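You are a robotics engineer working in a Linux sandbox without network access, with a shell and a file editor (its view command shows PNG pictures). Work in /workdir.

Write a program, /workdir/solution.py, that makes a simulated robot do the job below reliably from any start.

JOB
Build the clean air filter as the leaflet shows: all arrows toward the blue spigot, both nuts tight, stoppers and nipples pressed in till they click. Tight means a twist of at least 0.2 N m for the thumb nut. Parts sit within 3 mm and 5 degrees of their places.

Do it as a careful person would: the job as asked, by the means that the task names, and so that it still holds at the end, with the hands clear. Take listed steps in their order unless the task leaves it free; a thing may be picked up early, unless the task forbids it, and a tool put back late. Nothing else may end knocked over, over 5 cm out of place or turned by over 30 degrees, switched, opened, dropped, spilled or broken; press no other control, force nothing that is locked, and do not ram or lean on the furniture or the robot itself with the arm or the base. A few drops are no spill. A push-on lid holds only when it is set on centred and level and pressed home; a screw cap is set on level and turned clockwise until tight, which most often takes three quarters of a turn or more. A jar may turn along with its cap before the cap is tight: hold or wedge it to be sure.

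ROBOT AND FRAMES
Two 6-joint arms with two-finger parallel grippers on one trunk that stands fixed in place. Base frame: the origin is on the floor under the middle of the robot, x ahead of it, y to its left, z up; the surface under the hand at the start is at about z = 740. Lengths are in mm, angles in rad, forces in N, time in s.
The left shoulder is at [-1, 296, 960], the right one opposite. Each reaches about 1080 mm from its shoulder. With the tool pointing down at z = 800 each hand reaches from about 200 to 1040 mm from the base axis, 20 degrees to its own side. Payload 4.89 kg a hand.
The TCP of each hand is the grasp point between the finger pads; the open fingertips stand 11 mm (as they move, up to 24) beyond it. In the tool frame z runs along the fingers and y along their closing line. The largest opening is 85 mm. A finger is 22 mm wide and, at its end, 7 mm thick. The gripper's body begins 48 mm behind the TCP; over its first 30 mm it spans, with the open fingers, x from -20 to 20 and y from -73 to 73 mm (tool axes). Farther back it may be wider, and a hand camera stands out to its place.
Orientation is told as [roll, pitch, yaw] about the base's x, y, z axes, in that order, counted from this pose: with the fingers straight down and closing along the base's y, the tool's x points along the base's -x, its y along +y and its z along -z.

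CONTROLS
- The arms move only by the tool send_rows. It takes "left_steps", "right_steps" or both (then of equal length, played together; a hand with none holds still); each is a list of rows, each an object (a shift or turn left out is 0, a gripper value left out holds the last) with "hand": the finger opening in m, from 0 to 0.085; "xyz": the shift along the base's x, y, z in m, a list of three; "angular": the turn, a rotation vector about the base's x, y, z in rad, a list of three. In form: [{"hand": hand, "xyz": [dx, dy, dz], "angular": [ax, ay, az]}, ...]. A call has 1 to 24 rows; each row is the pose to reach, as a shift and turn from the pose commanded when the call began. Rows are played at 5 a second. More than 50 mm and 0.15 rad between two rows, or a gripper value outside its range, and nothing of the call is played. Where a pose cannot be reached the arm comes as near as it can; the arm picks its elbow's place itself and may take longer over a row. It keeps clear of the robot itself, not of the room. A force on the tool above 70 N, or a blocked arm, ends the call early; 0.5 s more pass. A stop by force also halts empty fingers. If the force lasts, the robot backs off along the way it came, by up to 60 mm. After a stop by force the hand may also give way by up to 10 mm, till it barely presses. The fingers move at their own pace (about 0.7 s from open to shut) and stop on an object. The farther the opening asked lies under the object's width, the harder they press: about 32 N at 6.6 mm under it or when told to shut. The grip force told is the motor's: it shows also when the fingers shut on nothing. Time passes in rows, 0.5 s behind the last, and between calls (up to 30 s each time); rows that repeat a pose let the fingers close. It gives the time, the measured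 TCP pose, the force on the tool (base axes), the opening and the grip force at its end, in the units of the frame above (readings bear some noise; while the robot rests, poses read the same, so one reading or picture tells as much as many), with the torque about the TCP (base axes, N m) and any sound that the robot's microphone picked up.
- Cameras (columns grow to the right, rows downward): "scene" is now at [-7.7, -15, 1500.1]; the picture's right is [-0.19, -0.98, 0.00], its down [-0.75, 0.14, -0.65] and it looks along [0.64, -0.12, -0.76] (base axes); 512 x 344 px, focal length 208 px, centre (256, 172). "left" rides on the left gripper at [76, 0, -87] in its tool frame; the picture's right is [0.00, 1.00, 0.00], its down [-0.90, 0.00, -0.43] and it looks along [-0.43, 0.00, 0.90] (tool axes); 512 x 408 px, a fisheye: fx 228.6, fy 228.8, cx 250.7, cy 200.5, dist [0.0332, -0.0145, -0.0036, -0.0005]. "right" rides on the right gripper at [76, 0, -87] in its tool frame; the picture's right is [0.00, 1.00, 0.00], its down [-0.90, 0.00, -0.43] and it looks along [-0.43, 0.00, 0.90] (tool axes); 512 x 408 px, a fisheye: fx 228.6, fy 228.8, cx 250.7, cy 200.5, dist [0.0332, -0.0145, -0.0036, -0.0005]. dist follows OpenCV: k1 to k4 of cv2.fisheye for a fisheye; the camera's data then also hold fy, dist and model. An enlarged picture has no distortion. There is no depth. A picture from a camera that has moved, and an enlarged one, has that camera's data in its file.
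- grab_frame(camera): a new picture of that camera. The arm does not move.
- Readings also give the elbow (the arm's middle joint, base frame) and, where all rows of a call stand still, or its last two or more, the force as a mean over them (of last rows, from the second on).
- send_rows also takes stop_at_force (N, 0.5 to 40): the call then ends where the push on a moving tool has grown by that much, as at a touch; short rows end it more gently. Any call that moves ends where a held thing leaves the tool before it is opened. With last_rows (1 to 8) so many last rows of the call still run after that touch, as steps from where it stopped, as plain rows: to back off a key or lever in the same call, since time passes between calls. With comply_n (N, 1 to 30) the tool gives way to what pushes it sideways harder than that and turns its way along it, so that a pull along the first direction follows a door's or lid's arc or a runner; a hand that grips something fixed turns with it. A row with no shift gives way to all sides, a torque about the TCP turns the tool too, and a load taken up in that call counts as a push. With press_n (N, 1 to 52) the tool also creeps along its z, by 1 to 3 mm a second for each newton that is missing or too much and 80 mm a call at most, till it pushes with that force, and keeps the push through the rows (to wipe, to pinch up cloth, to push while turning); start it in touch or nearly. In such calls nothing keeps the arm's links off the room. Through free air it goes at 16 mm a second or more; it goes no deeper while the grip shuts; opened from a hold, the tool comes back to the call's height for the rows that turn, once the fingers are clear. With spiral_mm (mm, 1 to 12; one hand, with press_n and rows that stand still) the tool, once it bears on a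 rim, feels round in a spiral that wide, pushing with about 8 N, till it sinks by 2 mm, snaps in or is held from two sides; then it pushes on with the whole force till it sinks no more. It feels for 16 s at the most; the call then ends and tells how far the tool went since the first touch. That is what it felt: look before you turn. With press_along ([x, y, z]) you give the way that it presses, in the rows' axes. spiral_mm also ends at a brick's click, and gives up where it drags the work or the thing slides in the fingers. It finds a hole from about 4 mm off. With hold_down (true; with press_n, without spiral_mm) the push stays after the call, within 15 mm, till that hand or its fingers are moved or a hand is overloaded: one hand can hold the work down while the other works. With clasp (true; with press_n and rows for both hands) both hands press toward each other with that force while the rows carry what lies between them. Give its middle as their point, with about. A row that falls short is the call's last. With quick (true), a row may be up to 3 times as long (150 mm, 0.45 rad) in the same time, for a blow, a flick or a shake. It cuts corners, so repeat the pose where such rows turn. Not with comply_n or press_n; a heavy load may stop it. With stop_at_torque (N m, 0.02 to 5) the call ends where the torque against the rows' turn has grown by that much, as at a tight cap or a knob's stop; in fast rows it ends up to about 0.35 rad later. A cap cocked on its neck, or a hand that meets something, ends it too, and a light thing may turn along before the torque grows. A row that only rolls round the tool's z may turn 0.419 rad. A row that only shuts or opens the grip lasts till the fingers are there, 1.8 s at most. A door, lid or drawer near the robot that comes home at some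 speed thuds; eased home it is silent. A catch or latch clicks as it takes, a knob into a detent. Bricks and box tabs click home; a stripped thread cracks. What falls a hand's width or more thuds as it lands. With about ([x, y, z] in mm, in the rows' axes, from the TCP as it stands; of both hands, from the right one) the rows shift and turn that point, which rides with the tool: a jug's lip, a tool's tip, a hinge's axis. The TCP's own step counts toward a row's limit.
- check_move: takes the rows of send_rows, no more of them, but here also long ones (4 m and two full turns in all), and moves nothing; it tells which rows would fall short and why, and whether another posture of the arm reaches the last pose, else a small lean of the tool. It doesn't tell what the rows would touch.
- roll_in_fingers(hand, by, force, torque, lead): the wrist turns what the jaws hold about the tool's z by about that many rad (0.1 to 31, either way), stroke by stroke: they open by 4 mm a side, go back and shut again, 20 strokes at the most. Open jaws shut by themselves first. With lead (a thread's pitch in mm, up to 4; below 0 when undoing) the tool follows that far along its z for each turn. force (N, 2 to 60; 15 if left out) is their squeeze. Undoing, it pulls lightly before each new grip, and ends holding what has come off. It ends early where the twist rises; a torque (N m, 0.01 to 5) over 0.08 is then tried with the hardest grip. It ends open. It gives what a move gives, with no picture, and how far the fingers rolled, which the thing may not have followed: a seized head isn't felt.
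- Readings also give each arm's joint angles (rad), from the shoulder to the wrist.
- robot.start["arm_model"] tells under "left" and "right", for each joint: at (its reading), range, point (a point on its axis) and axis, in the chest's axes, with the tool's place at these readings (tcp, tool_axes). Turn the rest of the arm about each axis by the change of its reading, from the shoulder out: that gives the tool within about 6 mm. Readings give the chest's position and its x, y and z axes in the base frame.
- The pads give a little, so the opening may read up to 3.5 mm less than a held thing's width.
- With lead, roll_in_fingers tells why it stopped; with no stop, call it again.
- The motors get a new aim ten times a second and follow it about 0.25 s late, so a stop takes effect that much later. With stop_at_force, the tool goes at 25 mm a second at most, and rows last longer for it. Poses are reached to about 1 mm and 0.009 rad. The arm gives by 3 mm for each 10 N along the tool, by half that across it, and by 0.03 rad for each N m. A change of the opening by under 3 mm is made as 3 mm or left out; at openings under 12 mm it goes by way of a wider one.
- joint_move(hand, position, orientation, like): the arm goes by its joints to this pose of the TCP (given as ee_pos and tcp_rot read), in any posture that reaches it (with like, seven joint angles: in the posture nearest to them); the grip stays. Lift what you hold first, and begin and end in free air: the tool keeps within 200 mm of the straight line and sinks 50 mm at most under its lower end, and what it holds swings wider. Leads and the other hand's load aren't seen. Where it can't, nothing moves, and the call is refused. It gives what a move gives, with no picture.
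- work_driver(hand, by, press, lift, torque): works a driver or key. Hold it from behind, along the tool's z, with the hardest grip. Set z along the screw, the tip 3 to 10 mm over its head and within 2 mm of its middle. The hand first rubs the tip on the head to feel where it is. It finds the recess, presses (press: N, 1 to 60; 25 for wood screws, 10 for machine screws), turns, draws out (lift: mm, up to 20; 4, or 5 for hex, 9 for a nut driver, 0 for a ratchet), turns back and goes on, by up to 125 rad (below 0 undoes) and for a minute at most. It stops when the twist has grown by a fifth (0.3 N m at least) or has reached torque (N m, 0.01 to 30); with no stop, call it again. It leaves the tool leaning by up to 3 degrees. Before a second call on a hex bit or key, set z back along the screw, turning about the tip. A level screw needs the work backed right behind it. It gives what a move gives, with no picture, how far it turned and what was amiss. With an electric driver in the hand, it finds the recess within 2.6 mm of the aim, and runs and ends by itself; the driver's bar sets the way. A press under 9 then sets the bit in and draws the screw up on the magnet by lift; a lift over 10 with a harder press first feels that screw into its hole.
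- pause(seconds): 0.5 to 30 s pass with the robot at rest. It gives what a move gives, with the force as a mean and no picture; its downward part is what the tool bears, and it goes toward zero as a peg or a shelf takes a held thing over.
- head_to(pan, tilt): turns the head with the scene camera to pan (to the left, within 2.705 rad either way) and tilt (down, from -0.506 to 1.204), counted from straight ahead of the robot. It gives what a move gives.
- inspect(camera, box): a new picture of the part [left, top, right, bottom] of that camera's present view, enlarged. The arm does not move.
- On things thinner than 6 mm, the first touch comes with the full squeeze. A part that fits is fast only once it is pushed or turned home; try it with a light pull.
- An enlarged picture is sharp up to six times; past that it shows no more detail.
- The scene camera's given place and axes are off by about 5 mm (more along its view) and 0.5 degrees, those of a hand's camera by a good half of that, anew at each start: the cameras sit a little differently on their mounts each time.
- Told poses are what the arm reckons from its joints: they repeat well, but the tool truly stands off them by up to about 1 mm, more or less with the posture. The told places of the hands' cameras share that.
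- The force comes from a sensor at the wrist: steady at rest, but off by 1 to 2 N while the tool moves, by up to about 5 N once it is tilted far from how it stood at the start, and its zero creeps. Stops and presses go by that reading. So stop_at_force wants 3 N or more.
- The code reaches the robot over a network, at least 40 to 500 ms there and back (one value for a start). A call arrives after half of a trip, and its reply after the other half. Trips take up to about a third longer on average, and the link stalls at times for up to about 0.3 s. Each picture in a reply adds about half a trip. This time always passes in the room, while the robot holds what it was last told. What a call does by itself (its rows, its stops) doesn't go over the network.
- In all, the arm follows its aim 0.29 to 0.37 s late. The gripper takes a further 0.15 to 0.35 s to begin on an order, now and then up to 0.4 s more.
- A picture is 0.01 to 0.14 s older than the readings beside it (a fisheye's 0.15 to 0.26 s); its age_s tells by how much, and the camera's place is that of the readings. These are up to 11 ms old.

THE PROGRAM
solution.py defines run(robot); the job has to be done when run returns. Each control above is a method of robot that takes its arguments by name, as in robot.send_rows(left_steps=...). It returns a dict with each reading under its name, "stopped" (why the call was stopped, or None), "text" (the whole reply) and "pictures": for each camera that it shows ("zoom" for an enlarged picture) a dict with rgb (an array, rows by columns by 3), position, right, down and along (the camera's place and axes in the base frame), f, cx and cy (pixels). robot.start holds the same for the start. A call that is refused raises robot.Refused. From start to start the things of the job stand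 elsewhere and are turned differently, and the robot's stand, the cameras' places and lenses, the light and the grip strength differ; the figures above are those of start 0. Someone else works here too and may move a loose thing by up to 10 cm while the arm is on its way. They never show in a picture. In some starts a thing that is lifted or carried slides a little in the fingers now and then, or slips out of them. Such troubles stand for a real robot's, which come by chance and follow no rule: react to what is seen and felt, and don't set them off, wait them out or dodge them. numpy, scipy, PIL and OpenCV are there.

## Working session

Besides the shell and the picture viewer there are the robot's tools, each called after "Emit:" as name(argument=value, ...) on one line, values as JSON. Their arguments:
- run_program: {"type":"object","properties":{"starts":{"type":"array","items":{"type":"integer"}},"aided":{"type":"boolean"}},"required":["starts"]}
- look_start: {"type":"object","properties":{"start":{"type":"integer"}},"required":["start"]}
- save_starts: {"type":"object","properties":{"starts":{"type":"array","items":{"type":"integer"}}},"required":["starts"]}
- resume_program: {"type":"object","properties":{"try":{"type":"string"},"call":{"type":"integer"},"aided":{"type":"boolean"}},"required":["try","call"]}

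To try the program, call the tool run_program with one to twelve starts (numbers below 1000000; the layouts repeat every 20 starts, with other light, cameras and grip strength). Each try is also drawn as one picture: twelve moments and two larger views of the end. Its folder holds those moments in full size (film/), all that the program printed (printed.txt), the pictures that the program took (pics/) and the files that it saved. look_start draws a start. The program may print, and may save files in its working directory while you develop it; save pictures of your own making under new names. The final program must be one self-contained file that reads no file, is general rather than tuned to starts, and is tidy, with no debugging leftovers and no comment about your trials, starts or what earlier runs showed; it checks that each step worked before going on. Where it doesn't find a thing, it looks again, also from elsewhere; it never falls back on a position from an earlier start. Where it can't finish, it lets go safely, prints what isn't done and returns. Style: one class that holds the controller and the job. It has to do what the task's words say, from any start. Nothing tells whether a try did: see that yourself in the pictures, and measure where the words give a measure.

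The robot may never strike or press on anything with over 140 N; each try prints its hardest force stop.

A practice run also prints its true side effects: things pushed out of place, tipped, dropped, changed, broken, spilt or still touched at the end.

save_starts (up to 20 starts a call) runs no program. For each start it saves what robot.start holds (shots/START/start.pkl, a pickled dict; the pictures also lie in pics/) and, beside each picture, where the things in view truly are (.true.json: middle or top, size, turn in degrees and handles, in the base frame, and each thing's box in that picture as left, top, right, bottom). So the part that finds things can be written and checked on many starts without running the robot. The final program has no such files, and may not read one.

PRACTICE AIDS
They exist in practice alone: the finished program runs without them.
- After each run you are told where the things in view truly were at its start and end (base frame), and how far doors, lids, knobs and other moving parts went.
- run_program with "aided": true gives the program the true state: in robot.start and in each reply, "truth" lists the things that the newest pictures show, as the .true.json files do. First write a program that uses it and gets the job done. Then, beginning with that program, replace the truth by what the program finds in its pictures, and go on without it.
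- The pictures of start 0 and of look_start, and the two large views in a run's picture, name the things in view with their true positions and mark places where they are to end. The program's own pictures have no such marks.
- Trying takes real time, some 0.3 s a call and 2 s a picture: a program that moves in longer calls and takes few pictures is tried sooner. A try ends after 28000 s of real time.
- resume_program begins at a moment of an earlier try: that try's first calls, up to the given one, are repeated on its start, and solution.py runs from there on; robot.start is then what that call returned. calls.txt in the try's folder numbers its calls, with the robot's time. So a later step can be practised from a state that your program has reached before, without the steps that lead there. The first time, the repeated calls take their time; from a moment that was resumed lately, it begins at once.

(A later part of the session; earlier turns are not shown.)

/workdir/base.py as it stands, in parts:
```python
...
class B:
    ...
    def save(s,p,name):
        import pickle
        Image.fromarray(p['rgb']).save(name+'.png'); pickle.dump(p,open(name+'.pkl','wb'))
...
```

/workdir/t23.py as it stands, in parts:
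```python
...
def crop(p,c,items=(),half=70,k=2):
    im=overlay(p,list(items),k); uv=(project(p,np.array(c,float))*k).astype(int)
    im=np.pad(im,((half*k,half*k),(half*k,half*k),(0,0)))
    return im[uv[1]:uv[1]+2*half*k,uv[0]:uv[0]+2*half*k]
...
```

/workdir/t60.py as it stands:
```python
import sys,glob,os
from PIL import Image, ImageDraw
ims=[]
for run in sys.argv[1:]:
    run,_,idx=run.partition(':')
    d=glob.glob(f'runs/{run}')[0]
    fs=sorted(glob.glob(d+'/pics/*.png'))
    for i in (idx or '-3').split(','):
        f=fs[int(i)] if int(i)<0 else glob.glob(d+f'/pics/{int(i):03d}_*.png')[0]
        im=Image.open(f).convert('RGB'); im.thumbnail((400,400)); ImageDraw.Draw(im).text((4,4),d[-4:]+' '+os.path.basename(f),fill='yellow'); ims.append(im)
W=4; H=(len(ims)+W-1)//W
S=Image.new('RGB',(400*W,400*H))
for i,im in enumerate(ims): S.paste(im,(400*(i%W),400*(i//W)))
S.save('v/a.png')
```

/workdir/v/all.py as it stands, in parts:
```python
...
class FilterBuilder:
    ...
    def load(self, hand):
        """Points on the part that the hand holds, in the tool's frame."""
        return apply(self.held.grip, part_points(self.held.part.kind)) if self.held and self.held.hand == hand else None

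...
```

View /workdir/v/a.png

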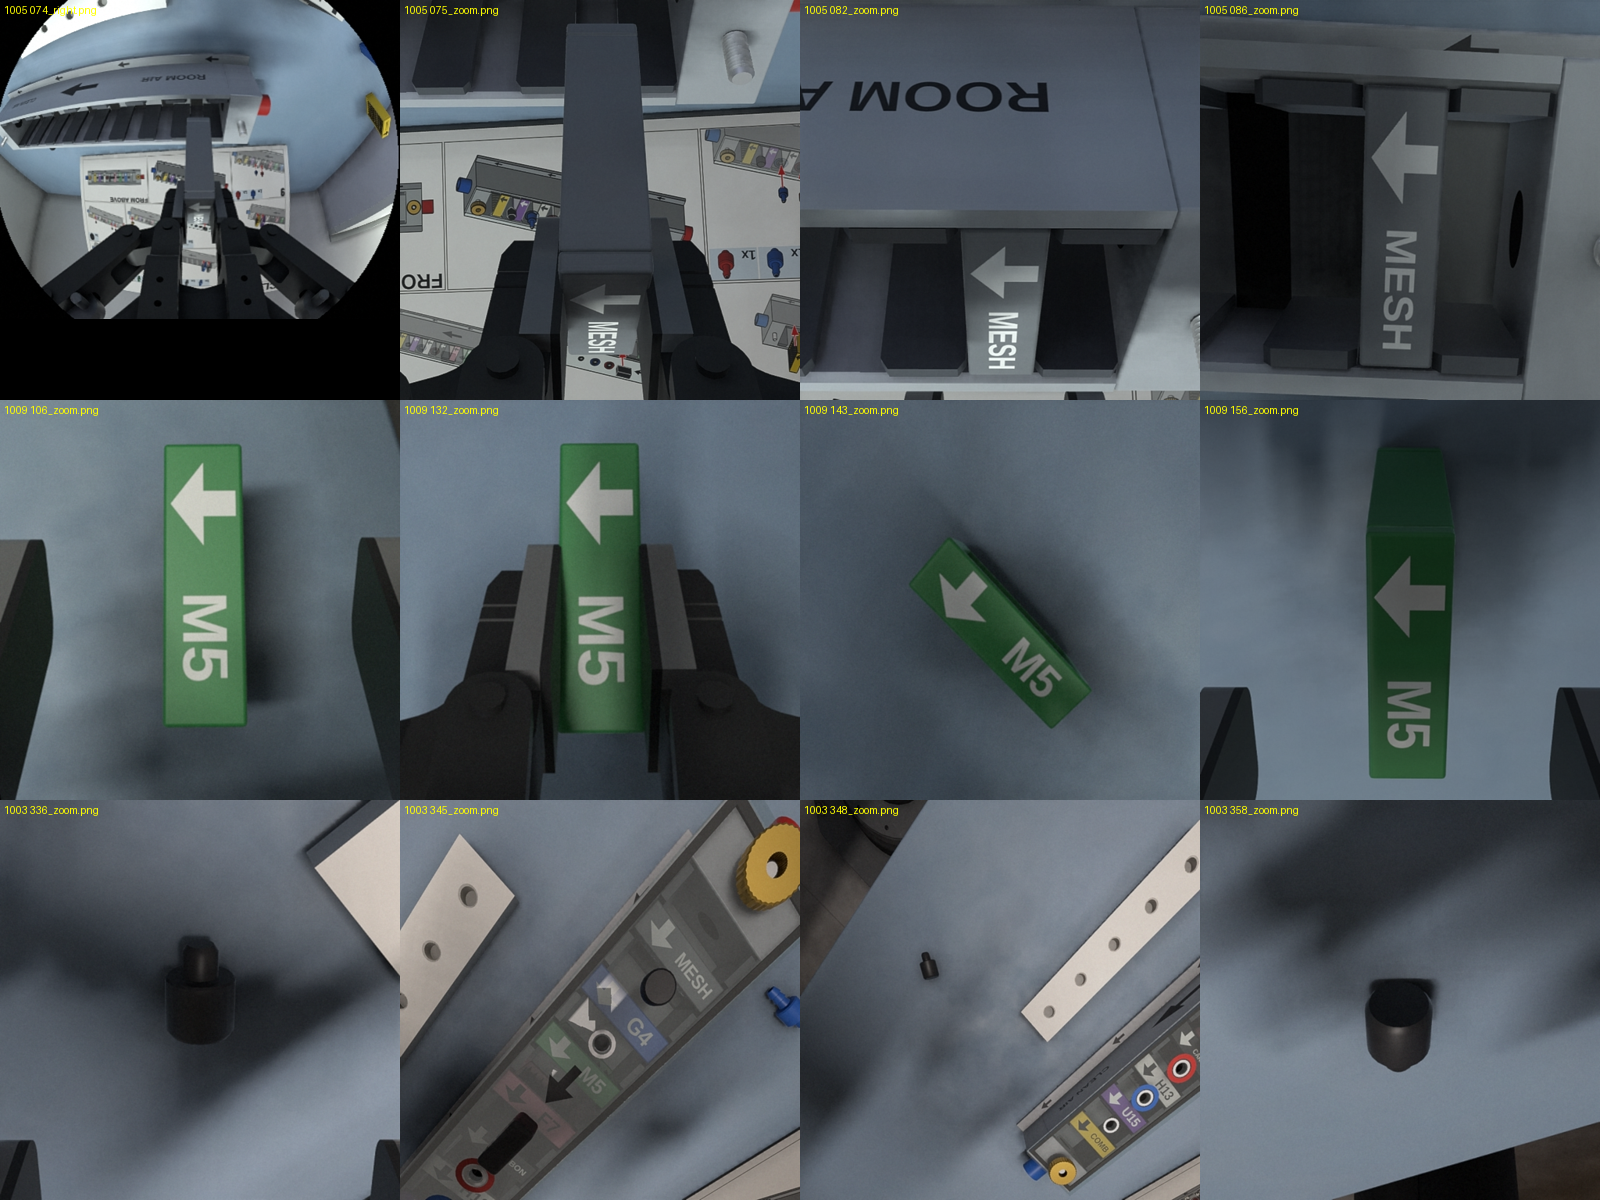

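Emit:
run_program(starts=[1012,1013,1014,1015,1016,1017,1018,1019,1129,1244,1367,1471])

```text
start 1012: the program ran to its end; ended at 1120 s after 385 calls; force stops 0; side effects: none; picture: runs/022_start1012/film.png
truly, at the start (base frame, mm): filter housing middle [600.0, -180.0, 783.0], turned -90.0 degrees; mesh guard middle [618.0, -610.0, 770.0], turned -156.0 degrees; coarse cartridge middle [576.0, 249.0, 770.0], turned 3.0 degrees; medium cartridge middle [662.0, -513.0, 770.0], turned -170.0 degrees; fine cartridge middle [710.0, 37.0, 770.0], turned 65.0 degrees; carbon cartridge middle [549.0, -474.0, 770.0], turned -125.0 degrees; absolute cartridge middle [734.0, 104.0, 770.0], turned -14.0 degrees; safety cartridge middle [420.0, -531.0, 770.0], turned -64.0 degrees; flow straightener middle [446.0, 7.0, 770.0], turned -90.0 degrees; housing cover middle [402.0, -262.0, 755.0], turned 88.0 degrees; blanking stopper middle [331.0, -219.0, 748.0], turned -164.0 degrees; blanking stopper middle [530.0, -360.0, 748.0], turned -70.0 degrees; pressure nipple middle [726.0, -452.0, 748.0], turned 66.0 degrees; pressure nipple middle [532.0, -135.0, 748.0], turned 48.0 degrees; blanking stopper middle [471.0, -459.0, 748.0], turned -64.0 degrees; thumb nut middle [707.0, -138.0, 747.0], turned 175.0 degrees
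truly, at the end (base frame, mm): filter housing middle [600.0, -180.0, 783.0], turned -90.0 degrees; mesh guard middle [599.0, -48.0, 778.0], turned -90.0 degrees; coarse cartridge middle [600.0, -85.0, 778.0], turned -90.0 degrees; medium cartridge middle [600.0, -123.0, 778.0], turned -90.0 degrees; fine cartridge middle [599.0, -161.0, 778.0], turned -90.0 degrees; carbon cartridge middle [600.0, -199.0, 778.0], turned -90.0 degrees; absolute cartridge middle [600.0, -238.0, 778.0], turned -91.0 degrees; safety cartridge middle [600.0, -275.0, 778.0], turned -90.0 degrees; flow straightener middle [599.0, -313.0, 778.0], turned -90.0 degrees; housing cover middle [599.0, -181.0, 824.0], turned -90.0 degrees; blanking stopper middle [599.0, -105.0, 820.0], turned -171.0 degrees; blanking stopper middle [600.0, -67.0, 820.0], turned -173.0 degrees; pressure nipple middle [599.0, -219.0, 828.0], turned -91.0 degrees; pressure nipple middle [599.0, -257.0, 828.0], turned -96.0 degrees; blanking stopper middle [599.0, -295.0, 820.0], turned 111.0 degrees; thumb nut middle [600.0, -3.0, 824.0], turned -126.0 degrees
The filter is built.

start 1013: the program ran to its end; ended at 1066 s after 390 calls; force stops 0; side effects: none; picture: runs/022_start1013/film.png
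truly, at the start (base frame, mm): filter housing middle [608.0, -176.0, 783.0], turned -88.0 degrees; mesh guard middle [623.0, -583.0, 770.0], turned -72.0 degrees; coarse cartridge middle [688.0, 84.0, 770.0], turned 51.0 degrees; medium cartridge middle [669.0, -471.0, 770.0], turned 31.0 degrees; fine cartridge middle [512.0, 129.0, 770.0], turned 82.0 degrees; carbon cartridge middle [361.0, -448.0, 770.0], turned 1.0 degrees; absolute cartridge middle [500.0, 15.0, 770.0], turned -49.0 degrees; safety cartridge middle [510.0, -545.0, 770.0], turned -128.0 degrees; flow straightener middle [580.0, 117.0, 770.0], turned -16.0 degrees; housing cover middle [394.0, -202.0, 755.0], turned -88.0 degrees; blanking stopper middle [458.0, -433.0, 748.0], turned -175.0 degrees; blanking stopper middle [434.0, 55.0, 748.0], turned 0.0 degrees; pressure nipple middle [367.0, 61.0, 748.0], turned -85.0 degrees; pressure nipple middle [538.0, 233.0, 748.0], turned 10.0 degrees; blanking stopper middle [488.0, -320.0, 748.0], turned 12.0 degrees; thumb nut middle [697.0, -69.0, 747.0], turned 53.0 degrees
truly, at the end (base frame, mm): filter housing middle [608.0, -176.0, 783.0], turned -87.0 degrees; mesh guard middle [602.0, -42.0, 778.0], turned -87.0 degrees; coarse cartridge middle [604.0, -80.0, 778.0], turned -87.0 degrees; medium cartridge middle [606.0, -119.0, 778.0], turned -88.0 degrees; fine cartridge middle [607.0, -156.0, 778.0], turned -87.0 degrees; carbon cartridge middle [608.0, -194.0, 778.0], turned -87.0 degrees; absolute cartridge middle [611.0, -233.0, 778.0], turned -87.0 degrees; safety cartridge middle [612.0, -270.0, 778.0], turned -88.0 degrees; flow straightener middle [614.0, -309.0, 778.0], turned -87.0 degrees; housing cover middle [608.0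, -176.0, 824.0], turned -87.0 degrees; blanking stopper middle [614.0, -289.0, 820.0], turned 112.0 degrees; blanking stopper middle [603.0, -62.0, 820.0], turned 131.0 degrees; pressure nipple middle [610.0, -213.0, 828.0], turned -106.0 degrees; pressure nipple middle [612.0, -251.0, 828.0], turned -92.0 degrees; blanking stopper middle [604.0, -100.0, 820.0], turned -143.0 degrees; thumb nut middle [600.0, 1.0, 824.0], turned 139.0 degrees
The filter is built.

start 1014: the program ran to its end; ended at 1093 s after 402 calls; force stops 0; side effects: none; picture: runs/022_start1014/film.png
truly, at the start (base frame, mm): filter housing middle [700.0, -80.0, 783.0], turned -90.0 degrees; mesh guard middle [612.0, -315.0, 770.0], turned -46.0 degrees; coarse cartridge middle [556.0, 185.0, 770.0], turned 74.0 degrees; medium cartridge middle [797.0, -294.0, 770.0], turned -174.0 degrees; fine cartridge middle [513.0, 233.0, 770.0], turned -88.0 degrees; carbon cartridge middle [832.0, -529.0, 770.0], turned 31.0 degrees; absolute cartridge middle [606.0, 295.0, 770.0], turned 122.0 degrees; safety cartridge middle [669.0, -391.0, 770.0], turned -139.0 degrees; flow straightener middle [614.0, 230.0, 770.0], turned 92.0 degrees; housing cover middle [500.0, -80.0, 755.0], turned -90.0 degrees; blanking stopper middle [433.0, -225.0, 748.0], turned -24.0 degrees; blanking stopper middle [741.0, 191.0, 748.0], turned 148.0 degrees; pressure nipple middle [465.0, -376.0, 748.0], turned 90.0 degrees; pressure nipple middle [525.0, -315.0, 748.0], turned 18.0 degrees; blanking stopper middle [821.0, -140.0, 748.0], turned -117.0 degrees; thumb nut middle [572.0, 124.0, 747.0], turned 179.0 degrees
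truly, at the end (base frame, mm): filter housing middle [699.0, -80.0, 783.0], turned -90.0 degrees; mesh guard middle [699.0, 53.0, 778.0], turned -90.0 degrees; coarse cartridge middle [699.0, 15.0, 778.0], turned -90.0 degrees; medium cartridge middle [699.0, -23.0, 778.0], turned -90.0 degrees; fine cartridge middle [699.0, -61.0, 778.0], turned -90.0 degrees; carbon cartridge middle [699.0, -99.0, 778.0], turned -90.0 degrees; absolute cartridge middle [700.0, -137.0, 778.0], turned -90.0 degrees; safety cartridge middle [699.0, -175.0, 778.0], turned -90.0 degrees; flow straightener middle [699.0, -213.0, 778.0], turned -90.0 degrees; housing cover middle [699.0, -80.0, 824.0], turned -90.0 degrees; blanking stopper middle [699.0, -194.0, 820.0], turned 109.0 degrees; blanking stopper middle [699.0, 34.0, 820.0], turned 54.0 degrees; pressure nipple middle [699.0, -118.0, 828.0], turned -91.0 degrees; pressure nipple middle [699.0, -156.0, 828.0], turned -108.0 degrees; blanking stopper middle [699.0, -4.0, 820.0], turned -136.0 degrees; thumb nut middle [699.0, 97.0, 824.0], turned -130.0 degrees
The filter is built.

start 1015: the program ran to its end; ended at 1199 s after 447 calls; force stops 0; side effects: none; picture: runs/022_start1015/film.png
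truly, at the start (base frame, mm): filter housing middle [750.0, -80.0, 783.0], turned -90.0 degrees; mesh guard middle [858.0, -232.0, 770.0], turned 177.0 degrees; coarse cartridge middle [752.0, 386.0, 770.0], turned 62.0 degrees; medium cartridge middle [609.0, -306.0, 770.0], turned -68.0 degrees; fine cartridge middle [788.0, 280.0, 770.0], turned -3.0 degrees; carbon cartridge middle [850.0, -138.0, 770.0], turned 66.0 degrees; absolute cartridge middle [629.0, 64.0, 770.0], turned -71.0 degrees; safety cartridge middle [843.0, -391.0, 770.0], turned -106.0 degrees; flow straightener middle [662.0, 184.0, 770.0], turned 0.0 degrees; housing cover middle [540.0, -62.0, 755.0], turned -90.0 degrees; blanking stopper middle [630.0, -254.0, 748.0], turned 103.0 degrees; blanking stopper middle [677.0, -220.0, 748.0], turned -105.0 degrees; pressure nipple middle [521.0, 187.0, 748.0], turned 161.0 degrees; blanking stopper middle [853.0, 22.0, 748.0], turned -159.0 degrees; thumb nut middle [563.0, 266.0, 747.0], turned -43.0 degrees; thumb nut middle [526.0, -343.0, 747.0], turned 99.0 degrees
truly, at the end (base frame, mm): filter housing middle [750.0, -80.0, 783.0], turned -90.0 degrees; mesh guard middle [750.0, 53.0, 778.0], turned -90.0 degrees; coarse cartridge middle [750.0, 15.0, 778.0], turned -90.0 degrees; medium cartridge middle [750.0, -23.0, 778.0], turned -90.0 degrees; fine cartridge middle [749.0, -61.0, 778.0], turned -91.0 degrees; carbon cartridge middle [749.0, -99.0, 778.0], turned -90.0 degrees; absolute cartridge middle [749.0, -137.0, 778.0], turned -90.0 degrees; safety cartridge middle [749.0, -175.0, 778.0], turned -90.0 degrees; flow straightener middle [750.0, -213.0, 778.0], turned -90.0 degrees; housing cover middle [749.0, -80.0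, 824.0], turned -90.0 degrees; blanking stopper middle [749.0, -4.0, 820.0], turned -145.0 degrees; blanking stopper middle [749.0, -194.0, 820.0], turned 97.0 degrees; pressure nipple middle [749.0, -118.0, 828.0], turned 124.0 degrees; pressure nipple middle [749.0, -156.0, 828.0], turned -89.0 degrees; blanking stopper middle [749.0, 34.0, 820.0], turned 88.0 degrees; thumb nut middle [750.0, 97.0, 824.0], turned -143.0 degrees
red nipple: the fingers did not close on it
The filter is built.

start 1016: the program ran to its end; ended at 1349 s after 503 calls; force stops 0; side effects: none; picture: runs/022_start1016/film.png
truly, at the start (base frame, mm): filter housing middle [700.0, -80.0, 783.0], turned -90.0 degrees; mesh guard middle [709.0, -452.0, 770.0], turned -17.0 degrees; coarse cartridge middle [592.0, 128.0, 770.0], turned 157.0 degrees; medium cartridge middle [781.0, -105.0, 770.0], turned -176.0 degrees; fine cartridge middle [452.0, 261.0, 770.0], turned -28.0 degrees; carbon cartridge middle [592.0, -445.0, 770.0], turned -154.0 degrees; absolute cartridge middle [529.0, 203.0, 770.0], turned -47.0 degrees; safety cartridge middle [772.0, -382.0, 770.0], turned 164.0 degrees; flow straightener middle [745.0, 208.0, 770.0], turned -171.0 degrees; housing cover middle [482.0, -97.0, 755.0], turned -95.0 degrees; blanking stopper middle [696.0, 182.0, 748.0], turned -115.0 degrees; blanking stopper middle [787.0, 35.0, 748.0], turned -40.0 degrees; pressure nipple middle [556.0, -107.0, 748.0], turned 111.0 degrees; pressure nipple middle [627.0, 5.0, 748.0], turned -123.0 degrees; blanking stopper middle [659.0, -422.0, 748.0], turned -20.0 degrees; thumb nut middle [697.0, 374.0, 747.0], turned -146.0 degrees
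truly, at the end (base frame, mm): filter housing middle [699.0, -80.0, 783.0], turned -90.0 degrees; coarse cartridge middle [699.0, 15.0, 778.0], turned -90.0 degrees; medium cartridge middle [699.0, -23.0, 778.0], turned -90.0 degrees; fine cartridge middle [699.0, -60.0, 778.0], turned -90.0 degrees; carbon cartridge middle [699.0, -98.0, 778.0], turned -90.0 degrees; absolute cartridge middle [699.0, -136.0, 778.0], turned -90.0 degrees; safety cartridge middle [700.0, -174.0, 778.0], turned -90.0 degrees; flow straightener middle [700.0, -212.0, 778.0], turned -90.0 degrees; housing cover middle [699.0, -80.0, 824.0], turned -90.0 degrees; blanking stopper middle [699.0, 34.0, 820.0], turned -128.0 degrees; blanking stopper middle [699.0, -4.0, 820.0], turned -157.0 degrees; pressure nipple middle [700.0, -118.0, 828.0], turned 145.0 degrees; pressure nipple middle [700.0, -156.0, 828.0], turned -64.0 degrees; blanking stopper middle [700.0, -194.0, 820.0], turned 49.0 degrees; thumb nut middle [700.0, -257.0, 824.0], turned -7.0 degrees; thumb nut middle [699.0, 97.0, 824.0], turned 162.0 degrees
thumb nut: stopped in row 20 (left hand): the held thing left the tool; the commanded pose is now the measured one
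thumb nut: stopped in row 4 (left hand): the held thing left the tool; the commanded pose is now the measured one
red nipple: the fingers did not close on it
The filter is built.

start 1017: the program ran to its end; ended at 1287 s after 452 calls; force stops 0; side effects: none; picture: runs/022_start1017/film.png
truly, at the start (base frame, mm): filter housing middle [737.0, -102.0, 783.0], turned -78.0 degrees; mesh guard middle [596.0, -370.0, 770.0], turned -171.0 degrees; coarse cartridge middle [821.0, 241.0, 770.0], turned -52.0 degrees; medium cartridge middle [811.0, -504.0, 770.0], turned 2.0 degrees; fine cartridge middle [697.0, 158.0, 770.0], turned -98.0 degrees; carbon cartridge middle [489.0, -566.0, 770.0], turned -160.0 degrees; absolute cartridge middle [524.0, 259.0, 770.0], turned 132.0 degrees; safety cartridge middle [563.0, -479.0, 770.0], turned 88.0 degrees; flow straightener middle [649.0, 244.0, 770.0], turned -95.0 degrees; housing cover middle [486.0, -135.0, 755.0], turned -78.0 degrees; blanking stopper middle [476.0, 96.0, 748.0], turned -47.0 degrees; blanking stopper middle [587.0, 57.0, 748.0], turned 7.0 degrees; pressure nipple middle [534.0, -375.0, 748.0], turned -68.0 degrees; pressure nipple middle [531.0, 98.0, 748.0], turned 106.0 degrees; blanking stopper middle [677.0, -389.0, 748.0], turned -172.0 degrees; thumb nut middle [565.0, 175.0, 747.0], turned -125.0 degrees
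truly, at the end (base frame, mm): filter housing middle [736.0, -102.0, 783.0], turned -78.0 degrees; mesh guard middle [708.0, 28.0, 778.0], turned -78.0 degrees; coarse cartridge middle [716.0, -9.0, 778.0], turned -78.0 degrees; medium cartridge middle [724.0, -46.0, 778.0], turned -79.0 degrees; fine cartridge middle [733.0, -84.0, 778.0], turned -78.0 degrees; carbon cartridge middle [740.0, -120.0, 778.0], turned -78.0 degrees; absolute cartridge middle [749.0, -158.0, 778.0], turned -78.0 degrees; safety cartridge middle [756.0, -195.0, 778.0], turned -78.0 degrees; flow straightener middle [764.0, -233.0, 778.0], turned -78.0 degrees; housing cover middle [736.0, -102.0, 824.0], turned -78.0 degrees; blanking stopper middle [720.0, -28.0, 820.0], turned 132.0 degrees; blanking stopper middle [713.0, 9.0, 820.0], turned 123.0 degrees; pressure nipple middle [744.0, -139.0, 828.0], turned -111.0 degrees; pressure nipple middle [752.0, -176.0, 828.0], turned -97.0 degrees; blanking stopper middle [760.0, -213.0, 820.0], turned -32.0 degrees; thumb nut middle [699.0, 71.0, 824.0], turned 114.0 degrees
stopper: stopped in row 4 (right hand): the held thing left the tool; the commanded pose is now the measured one
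stopper: it is no longer where it was
The filter is built.

start 1018: the program ran to its end; ended at 1216 s after 420 calls; force stops 0; side effects: none; picture: runs/022_start1018/film.png
truly, at the start (base frame, mm): filter housing middle [750.0, -80.0, 783.0], turned -90.0 degrees; mesh guard middle [649.0, -249.0, 770.0], turned 58.0 degrees; coarse cartridge middle [708.0, 209.0, 770.0], turned -121.0 degrees; medium cartridge middle [666.0, -455.0, 770.0], turned 40.0 degrees; fine cartridge middle [621.0, 152.0, 770.0], turned -14.0 degrees; carbon cartridge middle [928.0, -365.0, 770.0], turned -94.0 degrees; absolute cartridge middle [857.0, 341.0, 770.0], turned 38.0 degrees; safety cartridge middle [905.0, -483.0, 770.0], turned 107.0 degrees; flow straightener middle [844.0, 114.0, 770.0], turned 40.0 degrees; housing cover middle [558.0, -111.0, 755.0], turned -90.0 degrees; blanking stopper middle [677.0, -132.0, 748.0], turned 1.0 degrees; blanking stopper middle [727.0, -365.0, 748.0], turned -7.0 degrees; pressure nipple middle [603.0, -440.0, 748.0], turned 73.0 degrees; pressure nipple middle [810.0, 216.0, 748.0], turned -57.0 degrees; blanking stopper middle [484.0, -82.0, 748.0], turned -39.0 degrees; thumb nut middle [488.0, 239.0, 747.0], turned -158.0 degrees
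truly, at the end (base frame, mm): filter housing middle [749.0, -80.0, 783.0], turned -90.0 degrees; mesh guard middle [749.0, 53.0, 778.0], turned -90.0 degrees; coarse cartridge middle [749.0, 15.0, 778.0], turned -90.0 degrees; medium cartridge middle [750.0, -23.0, 778.0], turned -90.0 degrees; fine cartridge middle [749.0, -61.0, 778.0], turned -90.0 degrees; carbon cartridge middle [749.0, -99.0, 778.0], turned -90.0 degrees; absolute cartridge middle [749.0, -137.0, 778.0], turned -90.0 degrees; safety cartridge middle [749.0, -175.0, 778.0], turned -90.0 degrees; flow straightener middle [750.0, -213.0, 778.0], turned -90.0 degrees; housing cover middle [749.0, -80.0, 824.0], turned -90.0 degrees; blanking stopper middle [749.0, -4.0, 820.0], turned -54.0 degrees; blanking stopper middle [750.0, -194.0, 820.0], turned 111.0 degrees; pressure nipple middle [749.0, -118.0, 828.0], turned -90.0 degrees; pressure nipple middle [750.0, -156.0, 828.0], turned 79.0 degrees; blanking stopper middle [749.0, 34.0, 820.0], turned 131.0 degrees; thumb nut middle [750.0, -257.0, 824.0], turned 45.0 degrees
thumb nut: the fingers did not close on it
The filter is built.

start 1019: the program ran to its end; ended at 1282 s after 459 calls; force stops 0; side effects: none; picture: runs/022_start1019/film.png
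truly, at the start (base frame, mm): filter housing middle [700.0, -80.0, 783.0], turned -90.0 degrees; mesh guard middle [429.0, -154.0, 770.0], turned 19.0 degrees; coarse cartridge middle [742.0, 337.0, 770.0], turned 66.0 degrees; medium cartridge middle [841.0, -462.0, 770.0], turned 156.0 degrees; fine cartridge middle [651.0, 257.0, 770.0], turned 77.0 degrees; carbon cartridge middle [563.0, -470.0, 770.0], turned 125.0 degrees; absolute cartridge middle [574.0, 311.0, 770.0], turned -132.0 degrees; safety cartridge middle [467.0, -432.0, 770.0], turned -90.0 degrees; flow straightener middle [534.0, 236.0, 770.0], turned -6.0 degrees; housing cover middle [504.0, -163.0, 755.0], turned 90.0 degrees; blanking stopper middle [825.0, -186.0, 748.0], turned -1.0 degrees; blanking stopper middle [802.0, -226.0, 748.0], turned 116.0 degrees; pressure nipple middle [600.0, -329.0, 748.0], turned 85.0 degrees; pressure nipple middle [791.0, -107.0, 748.0], turned -100.0 degrees; blanking stopper middle [612.0, 65.0, 748.0], turned 88.0 degrees; thumb nut middle [546.0, 156.0, 747.0], turned 64.0 degrees
truly, at the end (base frame, mm): filter housing middle [700.0, -80.0, 783.0], turned -90.0 degrees; mesh guard middle [699.0, 53.0, 778.0], turned -89.0 degrees; coarse cartridge middle [700.0, 14.0, 778.0], turned -90.0 degrees; medium cartridge middle [700.0, -23.0, 778.0], turned -90.0 degrees; fine cartridge middle [700.0, -62.0, 778.0], turned -90.0 degrees; carbon cartridge middle [699.0, -99.0, 778.0], turned -90.0 degrees; absolute cartridge middle [699.0, -137.0, 778.0], turned -90.0 degrees; safety cartridge middle [700.0, -175.0, 778.0], turned -90.0 degrees; flow straightener middle [700.0, -213.0, 778.0], turned -90.0 degrees; housing cover middle [700.0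, -81.0, 824.0], turned -90.0 degrees; blanking stopper middle [700.0, -5.0, 820.0], turned -81.0 degrees; blanking stopper middle [700.0, -195.0, 820.0], turned 124.0 degrees; pressure nipple middle [700.0, -119.0, 828.0], turned -86.0 degrees; pressure nipple middle [700.0, -157.0, 828.0], turned -74.0 degrees; blanking stopper middle [700.0, 33.0, 820.0], turned 117.0 degrees; thumb nut middle [700.0, 97.0, 824.0], turned 57.0 degrees
thumb nut: the fingers did not close on it
The filter is built.

start 1129: the program ran to its end; ended at 1216 s after 416 calls; force stops 0; side effects: none; picture: runs/022_start1129/film.png
truly, at the start (base frame, mm): filter housing middle [696.0, -196.0, 783.0], turned -84.0 degrees; mesh guard middle [735.0, -456.0, 770.0], turned 2.0 degrees; coarse cartridge middle [794.0, -34.0, 770.0], turned -179.0 degrees; medium cartridge middle [592.0, -620.0, 770.0], turned 77.0 degrees; fine cartridge middle [587.0, 56.0, 770.0], turned -47.0 degrees; carbon cartridge middle [662.0, -460.0, 770.0], turned 35.0 degrees; absolute cartridge middle [647.0, 71.0, 770.0], turned 174.0 degrees; safety cartridge middle [573.0, -495.0, 770.0], turned 103.0 degrees; flow straightener middle [620.0, 189.0, 770.0], turned 108.0 degrees; housing cover middle [500.0, -180.0, 755.0], turned -90.0 degrees; blanking stopper middle [435.0, -184.0, 748.0], turned 146.0 degrees; blanking stopper middle [534.0, -448.0, 748.0], turned -21.0 degrees; pressure nipple middle [591.0, -418.0, 748.0], turned 56.0 degrees; pressure nipple middle [573.0, -22.0, 748.0], turned 159.0 degrees; thumb nut middle [724.0, 79.0, 747.0], turned 131.0 degrees; thumb nut middle [732.0, -516.0, 747.0], turned 94.0 degrees
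truly, at the end (base frame, mm): filter housing middle [696.0, -196.0, 783.0], turned -84.0 degrees; mesh guard middle [683.0, -64.0, 778.0], turned -84.0 degrees; coarse cartridge middle [687.0, -102.0, 778.0], turned -84.0 degrees; medium cartridge middle [690.0, -139.0, 778.0], turned -84.0 degrees; fine cartridge middle [694.0, -177.0, 778.0], turned -84.0 degrees; carbon cartridge middle [698.0, -215.0, 778.0], turned -85.0 degrees; absolute cartridge middle [702.0, -253.0, 778.0], turned -84.0 degrees; safety cartridge middle [706.0, -290.0, 778.0], turned -84.0 degrees; flow straightener middle [710.0, -328.0, 778.0], turned -84.0 degrees; housing cover middle [697.0, -196.0, 824.0], turned -84.0 degrees; blanking stopper middle [685.0, -83.0, 820.0], turned -85.0 degrees; blanking stopper middle [709.0, -309.0, 820.0], turned -105.0 degrees; pressure nipple middle [701.0, -234.0, 828.0], turned -115.0 degrees; pressure nipple middle [705.0, -272.0, 828.0], turned -103.0 degrees; blanking stopper middle [689.0, -120.0, 820.0], turned 84.0 degrees; thumb nut middle [679.0, -20.0, 824.0], turned 7.0 degrees
red nipple: it has slid too far in the fingers
The filter is built.

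start 1244: the program ran to its end; ended at 1785 s after 633 calls; force stops 0; side effects: none; picture: runs/022_start1244/film.png
truly, at the start (base frame, mm): filter housing middle [750.0, -80.0, 783.0], turned -90.0 degrees; mesh guard middle [626.0, -470.0, 770.0], turned 101.0 degrees; coarse cartridge middle [559.0, 196.0, 770.0], turned 53.0 degrees; medium cartridge middle [700.0, -407.0, 770.0], turned -28.0 degrees; fine cartridge middle [481.0, 72.0, 770.0], turned 118.0 degrees; carbon cartridge middle [692.0, -483.0, 770.0], turned -35.0 degrees; absolute cartridge middle [943.0, 332.0, 770.0], turned 58.0 degrees; safety cartridge middle [856.0, -341.0, 770.0], turned -162.0 degrees; flow straightener middle [839.0, -179.0, 770.0], turned 25.0 degrees; housing cover middle [535.0, -160.0, 755.0], turned 80.0 degrees; blanking stopper middle [693.0, -337.0, 748.0], turned 139.0 degrees; blanking stopper middle [618.0, 181.0, 748.0], turned 125.0 degrees; pressure nipple middle [642.0, -262.0, 748.0], turned 101.0 degrees; pressure nipple middle [731.0, 194.0, 748.0], turned 179.0 degrees; blanking stopper middle [855.0, -233.0, 748.0], turned 18.0 degrees; thumb nut middle [587.0, 318.0, 747.0], turned 57.0 degrees
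truly, at the end (base frame, mm): filter housing middle [750.0, -80.0, 783.0], turned -90.0 degrees; mesh guard middle [750.0, 53.0, 778.0], turned -90.0 degrees; coarse cartridge middle [750.0, 15.0, 778.0], turned -90.0 degrees; medium cartridge middle [750.0, -23.0, 778.0], turned -90.0 degrees; fine cartridge middle [749.0, -61.0, 778.0], turned -90.0 degrees; carbon cartridge middle [749.0, -99.0, 778.0], turned -91.0 degrees; absolute cartridge middle [749.0, -138.0, 778.0], turned -90.0 degrees; safety cartridge middle [749.0, -175.0, 778.0], turned -90.0 degrees; flow straightener middle [749.0, -213.0, 778.0], turned -90.0 degrees; housing cover middle [750.0, -81.0, 824.0], turned -90.0 degrees; blanking stopper middle [749.0, -195.0, 820.0], turned 155.0 degrees; blanking stopper middle [750.0, 33.0, 820.0], turned -150.0 degrees; pressure nipple middle [750.0, -119.0, 828.0], turned -92.0 degrees; pressure nipple middle [749.0, -157.0, 828.0], turned -90.0 degrees; blanking stopper middle [750.0, -5.0, 820.0], turned -54.0 degrees; thumb nut middle [749.0, -257.0, 824.0], turned 141.0 degrees
fine cartridge: stopped in row 11 (right hand): the held thing left the tool; the commanded pose is now the measured one
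fine cartridge: it slipped out of the fingers
fine cartridge: stopped in row 22 (left hand): the held thing left the tool; the commanded pose is now the measured one
thumb nut: the fingers did not close on it
stopper: stopped in row 15 (right hand): the held thing left the tool; the commanded pose is now the measured one
stopper: it is not seen between the fingers
The filter is built.

start 1367: the program ran to its end; ended at 1136 s after 401 calls; force stops 0; side effects: none; picture: runs/022_start1367/film.png
truly, at the start (base frame, mm): filter housing middle [700.0, -80.0, 783.0], turned -90.0 degrees; mesh guard middle [522.0, -398.0, 770.0], turned 81.0 degrees; coarse cartridge middle [545.0, 326.0, 770.0], turned -153.0 degrees; medium cartridge middle [838.0, -322.0, 770.0], turned 97.0 degrees; fine cartridge middle [587.0, 242.0, 770.0], turned -13.0 degrees; carbon cartridge middle [786.0, -201.0, 770.0], turned 79.0 degrees; absolute cartridge middle [504.0, 256.0, 770.0], turned -36.0 degrees; safety cartridge middle [679.0, -400.0, 770.0], turned 75.0 degrees; flow straightener middle [557.0, 121.0, 770.0], turned -107.0 degrees; housing cover middle [461.0, -90.0, 755.0], turned -90.0 degrees; blanking stopper middle [530.0, -132.0, 748.0], turned -91.0 degrees; blanking stopper middle [541.0, 72.0, 748.0], turned -18.0 degrees; pressure nipple middle [633.0, -30.0, 748.0], turned -73.0 degrees; pressure nipple middle [652.0, 239.0, 748.0], turned 156.0 degrees; blanking stopper middle [582.0, -519.0, 748.0], turned -136.0 degrees; thumb nut middle [805.0, 159.0, 747.0], turned -173.0 degrees
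truly, at the end (base frame, mm): filter housing middle [700.0, -80.0, 783.0], turned -90.0 degrees; mesh guard middle [700.0, 53.0, 778.0], turned -90.0 degrees; coarse cartridge middle [700.0, 15.0, 778.0], turned -90.0 degrees; fine cartridge middle [700.0, -61.0, 778.0], turned -90.0 degrees; carbon cartridge middle [700.0, -99.0, 778.0], turned -90.0 degrees; absolute cartridge middle [700.0, -137.0, 778.0], turned -90.0 degrees; safety cartridge middle [700.0, -175.0, 778.0], turned -90.0 degrees; flow straightener middle [700.0, -213.0, 778.0], turned -90.0 degrees; housing cover middle [700.0, -80.0, 824.0], turned -90.0 degrees; blanking stopper middle [700.0, -4.0, 820.0], turned -72.0 degrees; blanking stopper middle [700.0, 34.0, 820.0], turned 129.0 degrees; pressure nipple middle [700.0, -118.0, 828.0], turned -75.0 degrees; pressure nipple middle [700.0, -156.0, 828.0], turned -91.0 degrees; blanking stopper middle [699.0, -194.0, 820.0], turned 109.0 degrees; thumb nut middle [700.0, 97.0, 824.0], turned 67.0 degrees; thumb nut middle [700.0, -257.0, 824.0], turned 139.0 degrees
thumb nut: the fingers did not close on it
The filter is built.

start 1471: the program ran to its end; ended at 1381 s after 482 calls; force stops 0; side effects: none; picture: runs/022_start1471/film.png
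truly, at the start (base frame, mm): filter housing middle [600.0, -180.0, 783.0], turned -90.0 degrees; mesh guard middle [695.0, -474.0, 770.0], turned -143.0 degrees; coarse cartridge middle [591.0, 84.0, 770.0], turned -88.0 degrees; medium cartridge middle [472.0, -472.0, 770.0], turned -178.0 degrees; fine cartridge middle [468.0, 234.0, 770.0], turned -9.0 degrees; carbon cartridge middle [767.0, -616.0, 770.0], turned 136.0 degrees; absolute cartridge middle [783.0, 151.0, 770.0], turned 123.0 degrees; safety cartridge middle [490.0, -394.0, 770.0], turned -126.0 degrees; flow straightener middle [416.0, 146.0, 770.0], turned -139.0 degrees; housing cover middle [392.0, -186.0, 755.0], turned -91.0 degrees; blanking stopper middle [684.0, -225.0, 748.0], turned 132.0 degrees; blanking stopper middle [325.0, -53.0, 748.0], turned 33.0 degrees; pressure nipple middle [684.0, -140.0, 748.0], turned -88.0 degrees; pressure nipple middle [581.0, 165.0, 748.0], turned 157.0 degrees; blanking stopper middle [616.0, -503.0, 748.0], turned -156.0 degrees; thumb nut middle [450.0, 70.0, 747.0], turned 18.0 degrees
truly, at the end (base frame, mm): filter housing middle [600.0, -180.0, 783.0], turned -90.0 degrees; mesh guard middle [600.0, -47.0, 778.0], turned -90.0 degrees; coarse cartridge middle [600.0, -84.0, 778.0], turned -90.0 degrees; medium cartridge middle [599.0, -122.0, 778.0], turned -90.0 degrees; fine cartridge middle [599.0, -160.0, 778.0], turned -90.0 degrees; carbon cartridge middle [600.0, -199.0, 778.0], turned -91.0 degrees; absolute cartridge middle [600.0, -237.0, 778.0], turned -90.0 degrees; safety cartridge middle [599.0, -274.0, 778.0], turned -90.0 degrees; flow straightener middle [600.0, -313.0, 778.0], turned -90.0 degrees; housing cover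 middle [600.0, -179.0, 824.0], turned -90.0 degrees; blanking stopper middle [600.0, -103.0, 820.0], turned -90.0 degrees; pressure nipple middle [600.0, -217.0, 828.0], turned -80.0 degrees; pressure nipple middle [600.0, -255.0, 828.0], turned -111.0 degrees; blanking stopper middle [600.0, -293.0, 820.0], turned -59.0 degrees; thumb nut middle [600.0, -357.0, 824.0], turned -129.0 degrees; thumb nut middle [600.0, -3.0, 824.0], turned 170.0 degrees
carbon cartridge: stopped in row 5 (right hand): the held thing left the tool; the commanded pose is now the measured one
stopper: stopped in row 13 (right hand): the held thing left the tool; the commanded pose is now the measured one
The filter is built.
```

```bash
cd /workdir && cat > t61.py <<'E'
# list the zoom pictures with call gaps, to find retries
import sys,glob,os,json
import numpy as np
for run in sys.argv[1:]:
    d=glob.glob(f'runs/{run}')[0]
    fs=sorted(glob.glob(d+'/pics/*.png'))
    out=[]
    for f in fs[50:]:
        j=json.load(open(f[:-4]+'.json')) if os.path.exists(f[:-4]+'.json') else {}
        out.append(f"{os.path.basename(f)[:3]}:{j.get('f',0):.0f}")
    print(run,' '.join(out))
E
python t61.py 022_start1018 022_start1019 022_start1367 022_start1015
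```

```text
022_start1018 187:683 193:950 200:229 201:735 207:976 211:943 217:736 228:943 235:229 236:742 244:977 247:229 253:229 254:229 260:229 263:1039 270:430 271:907 273:409 275:775 280:703 282:700 285:698 288:1044 294:448 295:731 307:907 309:1029 315:447 316:725 327:906 329:954 336:710 343:838 350:482 351:763 359:933 364:838 371:481 372:762 379:933 385:838 393:484 394:769 401:935 407:838 417:479 418:763 426:1011 432:1048 439:717 447:830 454:483 455:768 463:1010
022_start1019 195:977 203:229 204:777 212:1022 214:976 222:229 223:770 232:1011 234:229 243:229 244:229 252:229 255:1069 265:447 266:933 268:418 270:799 274:707 276:699 278:703 281:1045 288:451 289:736 302:924 306:1006 313:775 321:1070 328:466 329:774 340:941 342:1085 349:814 357:872 366:504 367:808 376:978 381:1080 387:761 393:871 401:504 402:808 410:969 415:1079 424:766 432:862 439:505 440:809 449:978 454:947 463:497 464:808 471:1049 476:1080 484:808 491:872 498:504 499:809 506:1045
022_start1367 186:757 195:959 201:229 202:763 211:1015 213:958 222:229 223:764 230:1014 232:229 238:229 239:229 246:229 249:1061 256:471 257:772 269:951 272:1054 279:439 280:915 282:415 285:791 287:713 289:720 292:720 296:1061 302:457 303:755 314:930 316:858 325:494 326:788 335:960 342:860 349:494 350:789 357:957 363:857 374:492 375:781 383:951 389:864 397:720 405:851 412:497 413:795 423:1042 428:854 436:490 437:782 446:1042
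022_start1015 195:796 203:1026 205:998 213:229 214:796 222:1044 225:996 233:229 234:796 241:1027 243:229 250:229 251:229 258:229 260:1093 267:482 268:795 280:968 282:1093 289:476 290:800 303:969 306:1074 313:739 320:855 322:858 331:487 332:786 339:957 347:1119 354:835 361:1165 367:385 368:829 378:997 384:893 391:511 392:836 400:997 408:1174 415:460 416:960 418:424 420:832 422:759 424:749 426:747 430:1177 437:833 443:829 445:746 447:761 450:754 454:903 463:517 464:835 471:1062 476:893 484:514 485:835 492:1067
```

```bash
cd /workdir && python t60.py 022_start1018:263,273,288,307 022_start1019:255,268,281,302 022_start1367:272,282,296,314 022_start1015:408,418,430,471
```

```text
(no output)
```

View /workdir/v/a.png

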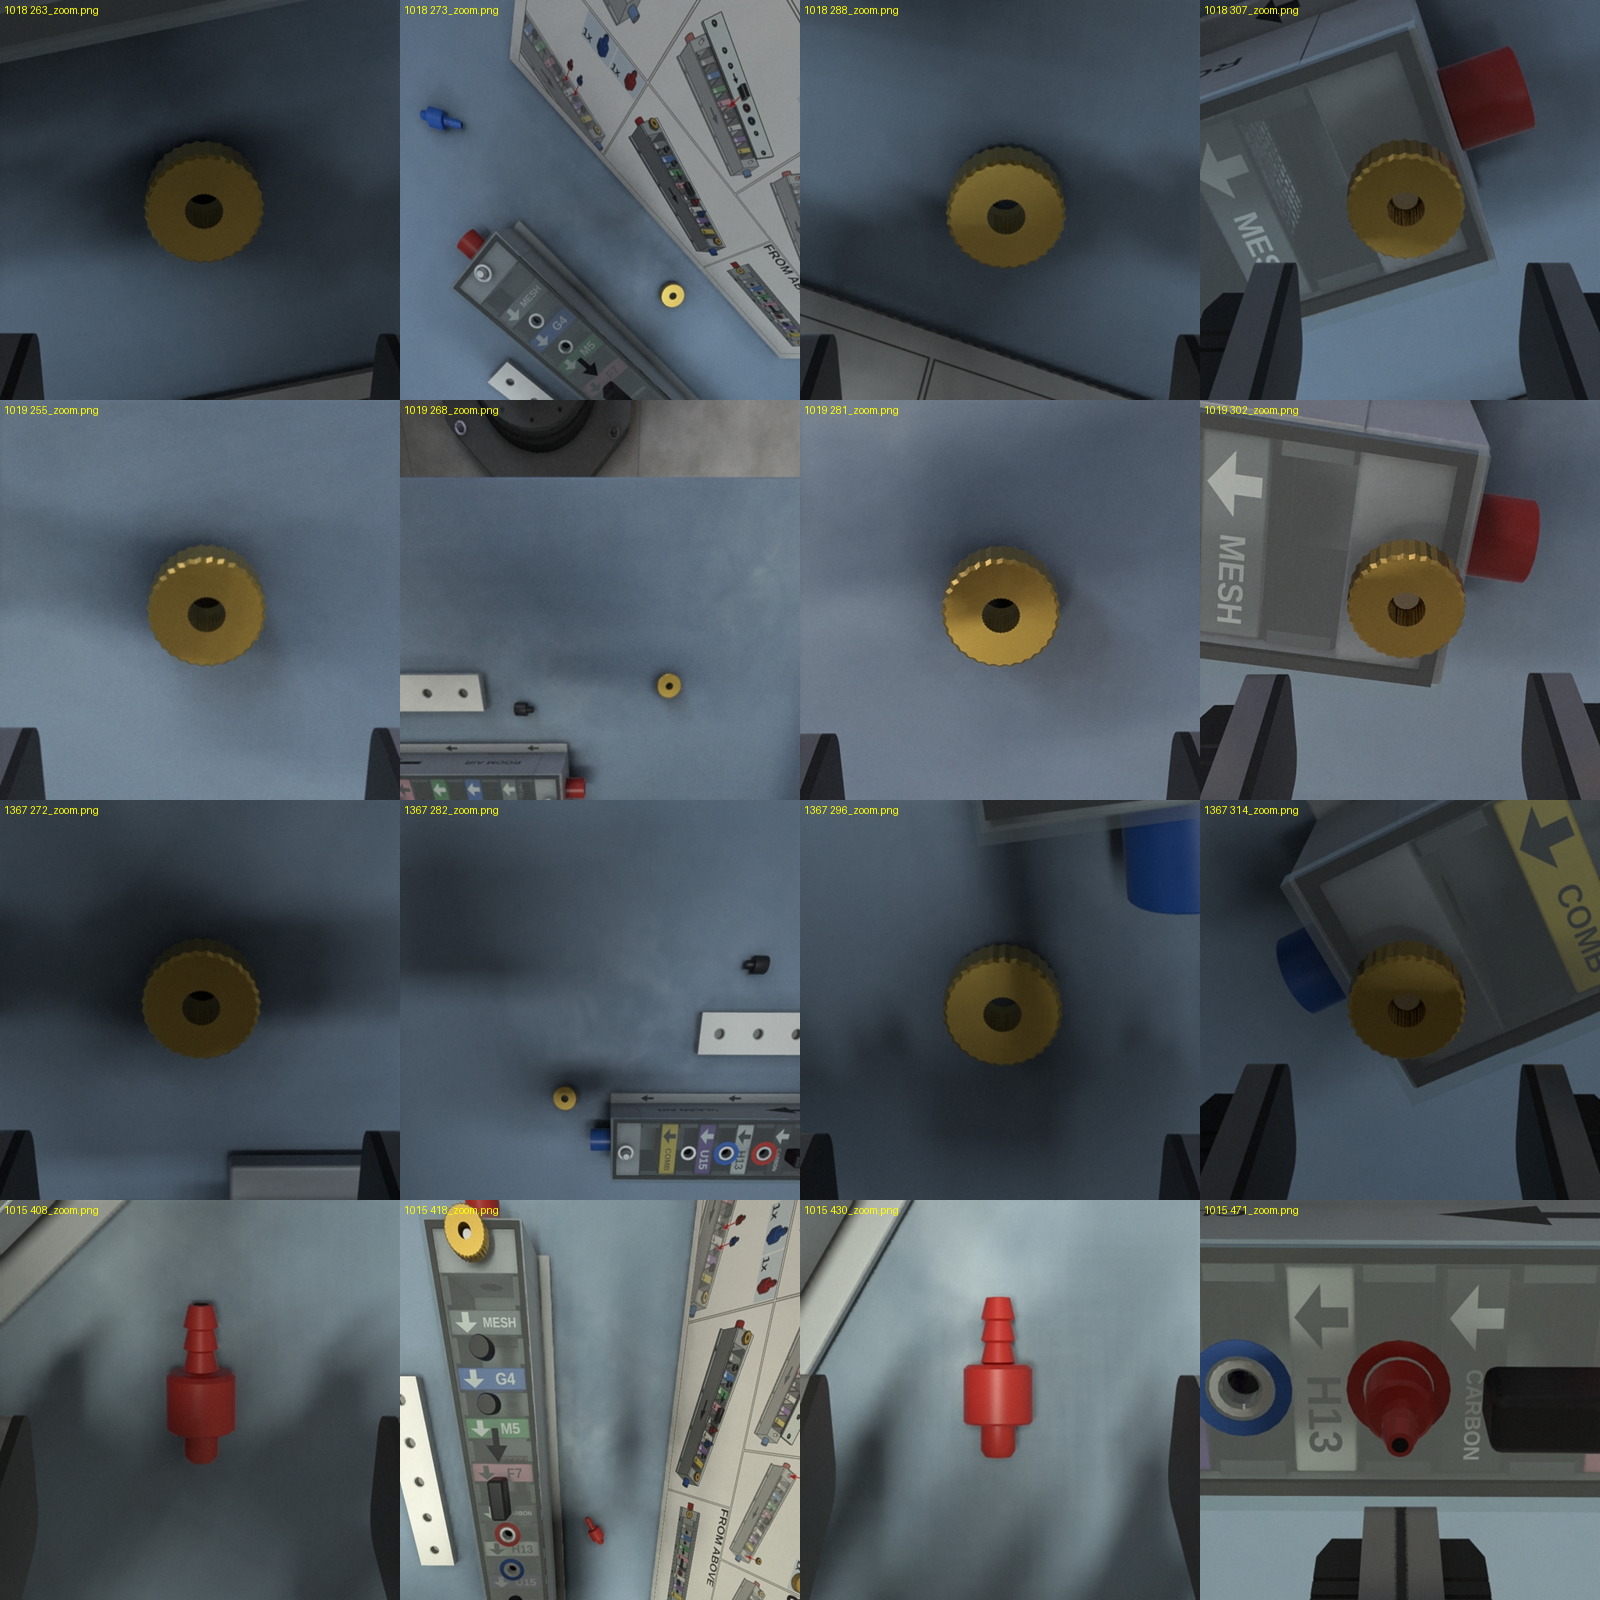

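```bash
cd /workdir && cat > t62.py <<'E'
# for each run: the last enlarged pictures centred on each stud, on the first stopper, and the full picture after the cover
import sys,glob,os,json
import numpy as np
from PIL import Image, ImageDraw
H={0:(715,-126,-90),1:(700,-80,-90),2:(700,-130,-90),3:(654,-76,-90),4:(750,-80,-90),5:(707,-141,-92),6:(700,-80,-90),7:(700,-80,-90),8:(738,-147,-89),9:(696,-196,-84),10:(639,-86,-92),11:(600,-180,-90),12:(600,-180,-90),13:(608,-176,-88),14:(700,-80,-90),15:(750,-80,-90),16:(700,-80,-90),17:(737,-102,-78),18:(750,-80,-90),19:(700,-80,-90)}
ims=[]
for d in sorted(sum((glob.glob(f'runs/{g}') for g in sys.argv[1:]),[])):
    s=int(d.split('start')[1]); x,y,a=H[s%20]; u=np.array([np.cos(np.radians(a)),np.sin(np.radians(a)),0])
    fs=sorted(glob.glob(d+'/pics/*.png'))
    for off,z in ((-177,827),(177,827),(-114,824)):
        p=np.array([x,y,z])+off*u; best=None
        for f in fs:
            if 'zoom' not in f: continue
            j=json.load(open(f[:-4]+'.json')); c=p-j['position']; zz=c@j['along']
            w,h=Image.open(f).size; uv=np.array([c@j['right'],c@j['down']])/zz*j['f']+(j['cx'],j['cy'])
            if np.abs(uv-(w/2,h/2)).max()<0.12*w and j['f']>650: best=f
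        im=Image.open(best).convert('RGB'); im.thumbnail((200,200)); ImageDraw.Draw(im).text((2,2),f'{s} {off} {os.path.basename(best)[:3]}',fill='yellow'); ims.append(im)
    f=[f for f in fs if 'zoom' not in f][-1]
    im=Image.open(f).convert('RGB').crop((0,100,512,300)); ims.append(im)
S=Image.new('RGB',(2224,200*((len(ims)//4+1)//2)))
for i,im in enumerate(ims): r=i//4; S.paste(im,(1112*(r%2)+200*(i%4),200*(r//2)))
S.save('v/a.png')
E
python t62.py '022_*'
```

```text
(no output)
```

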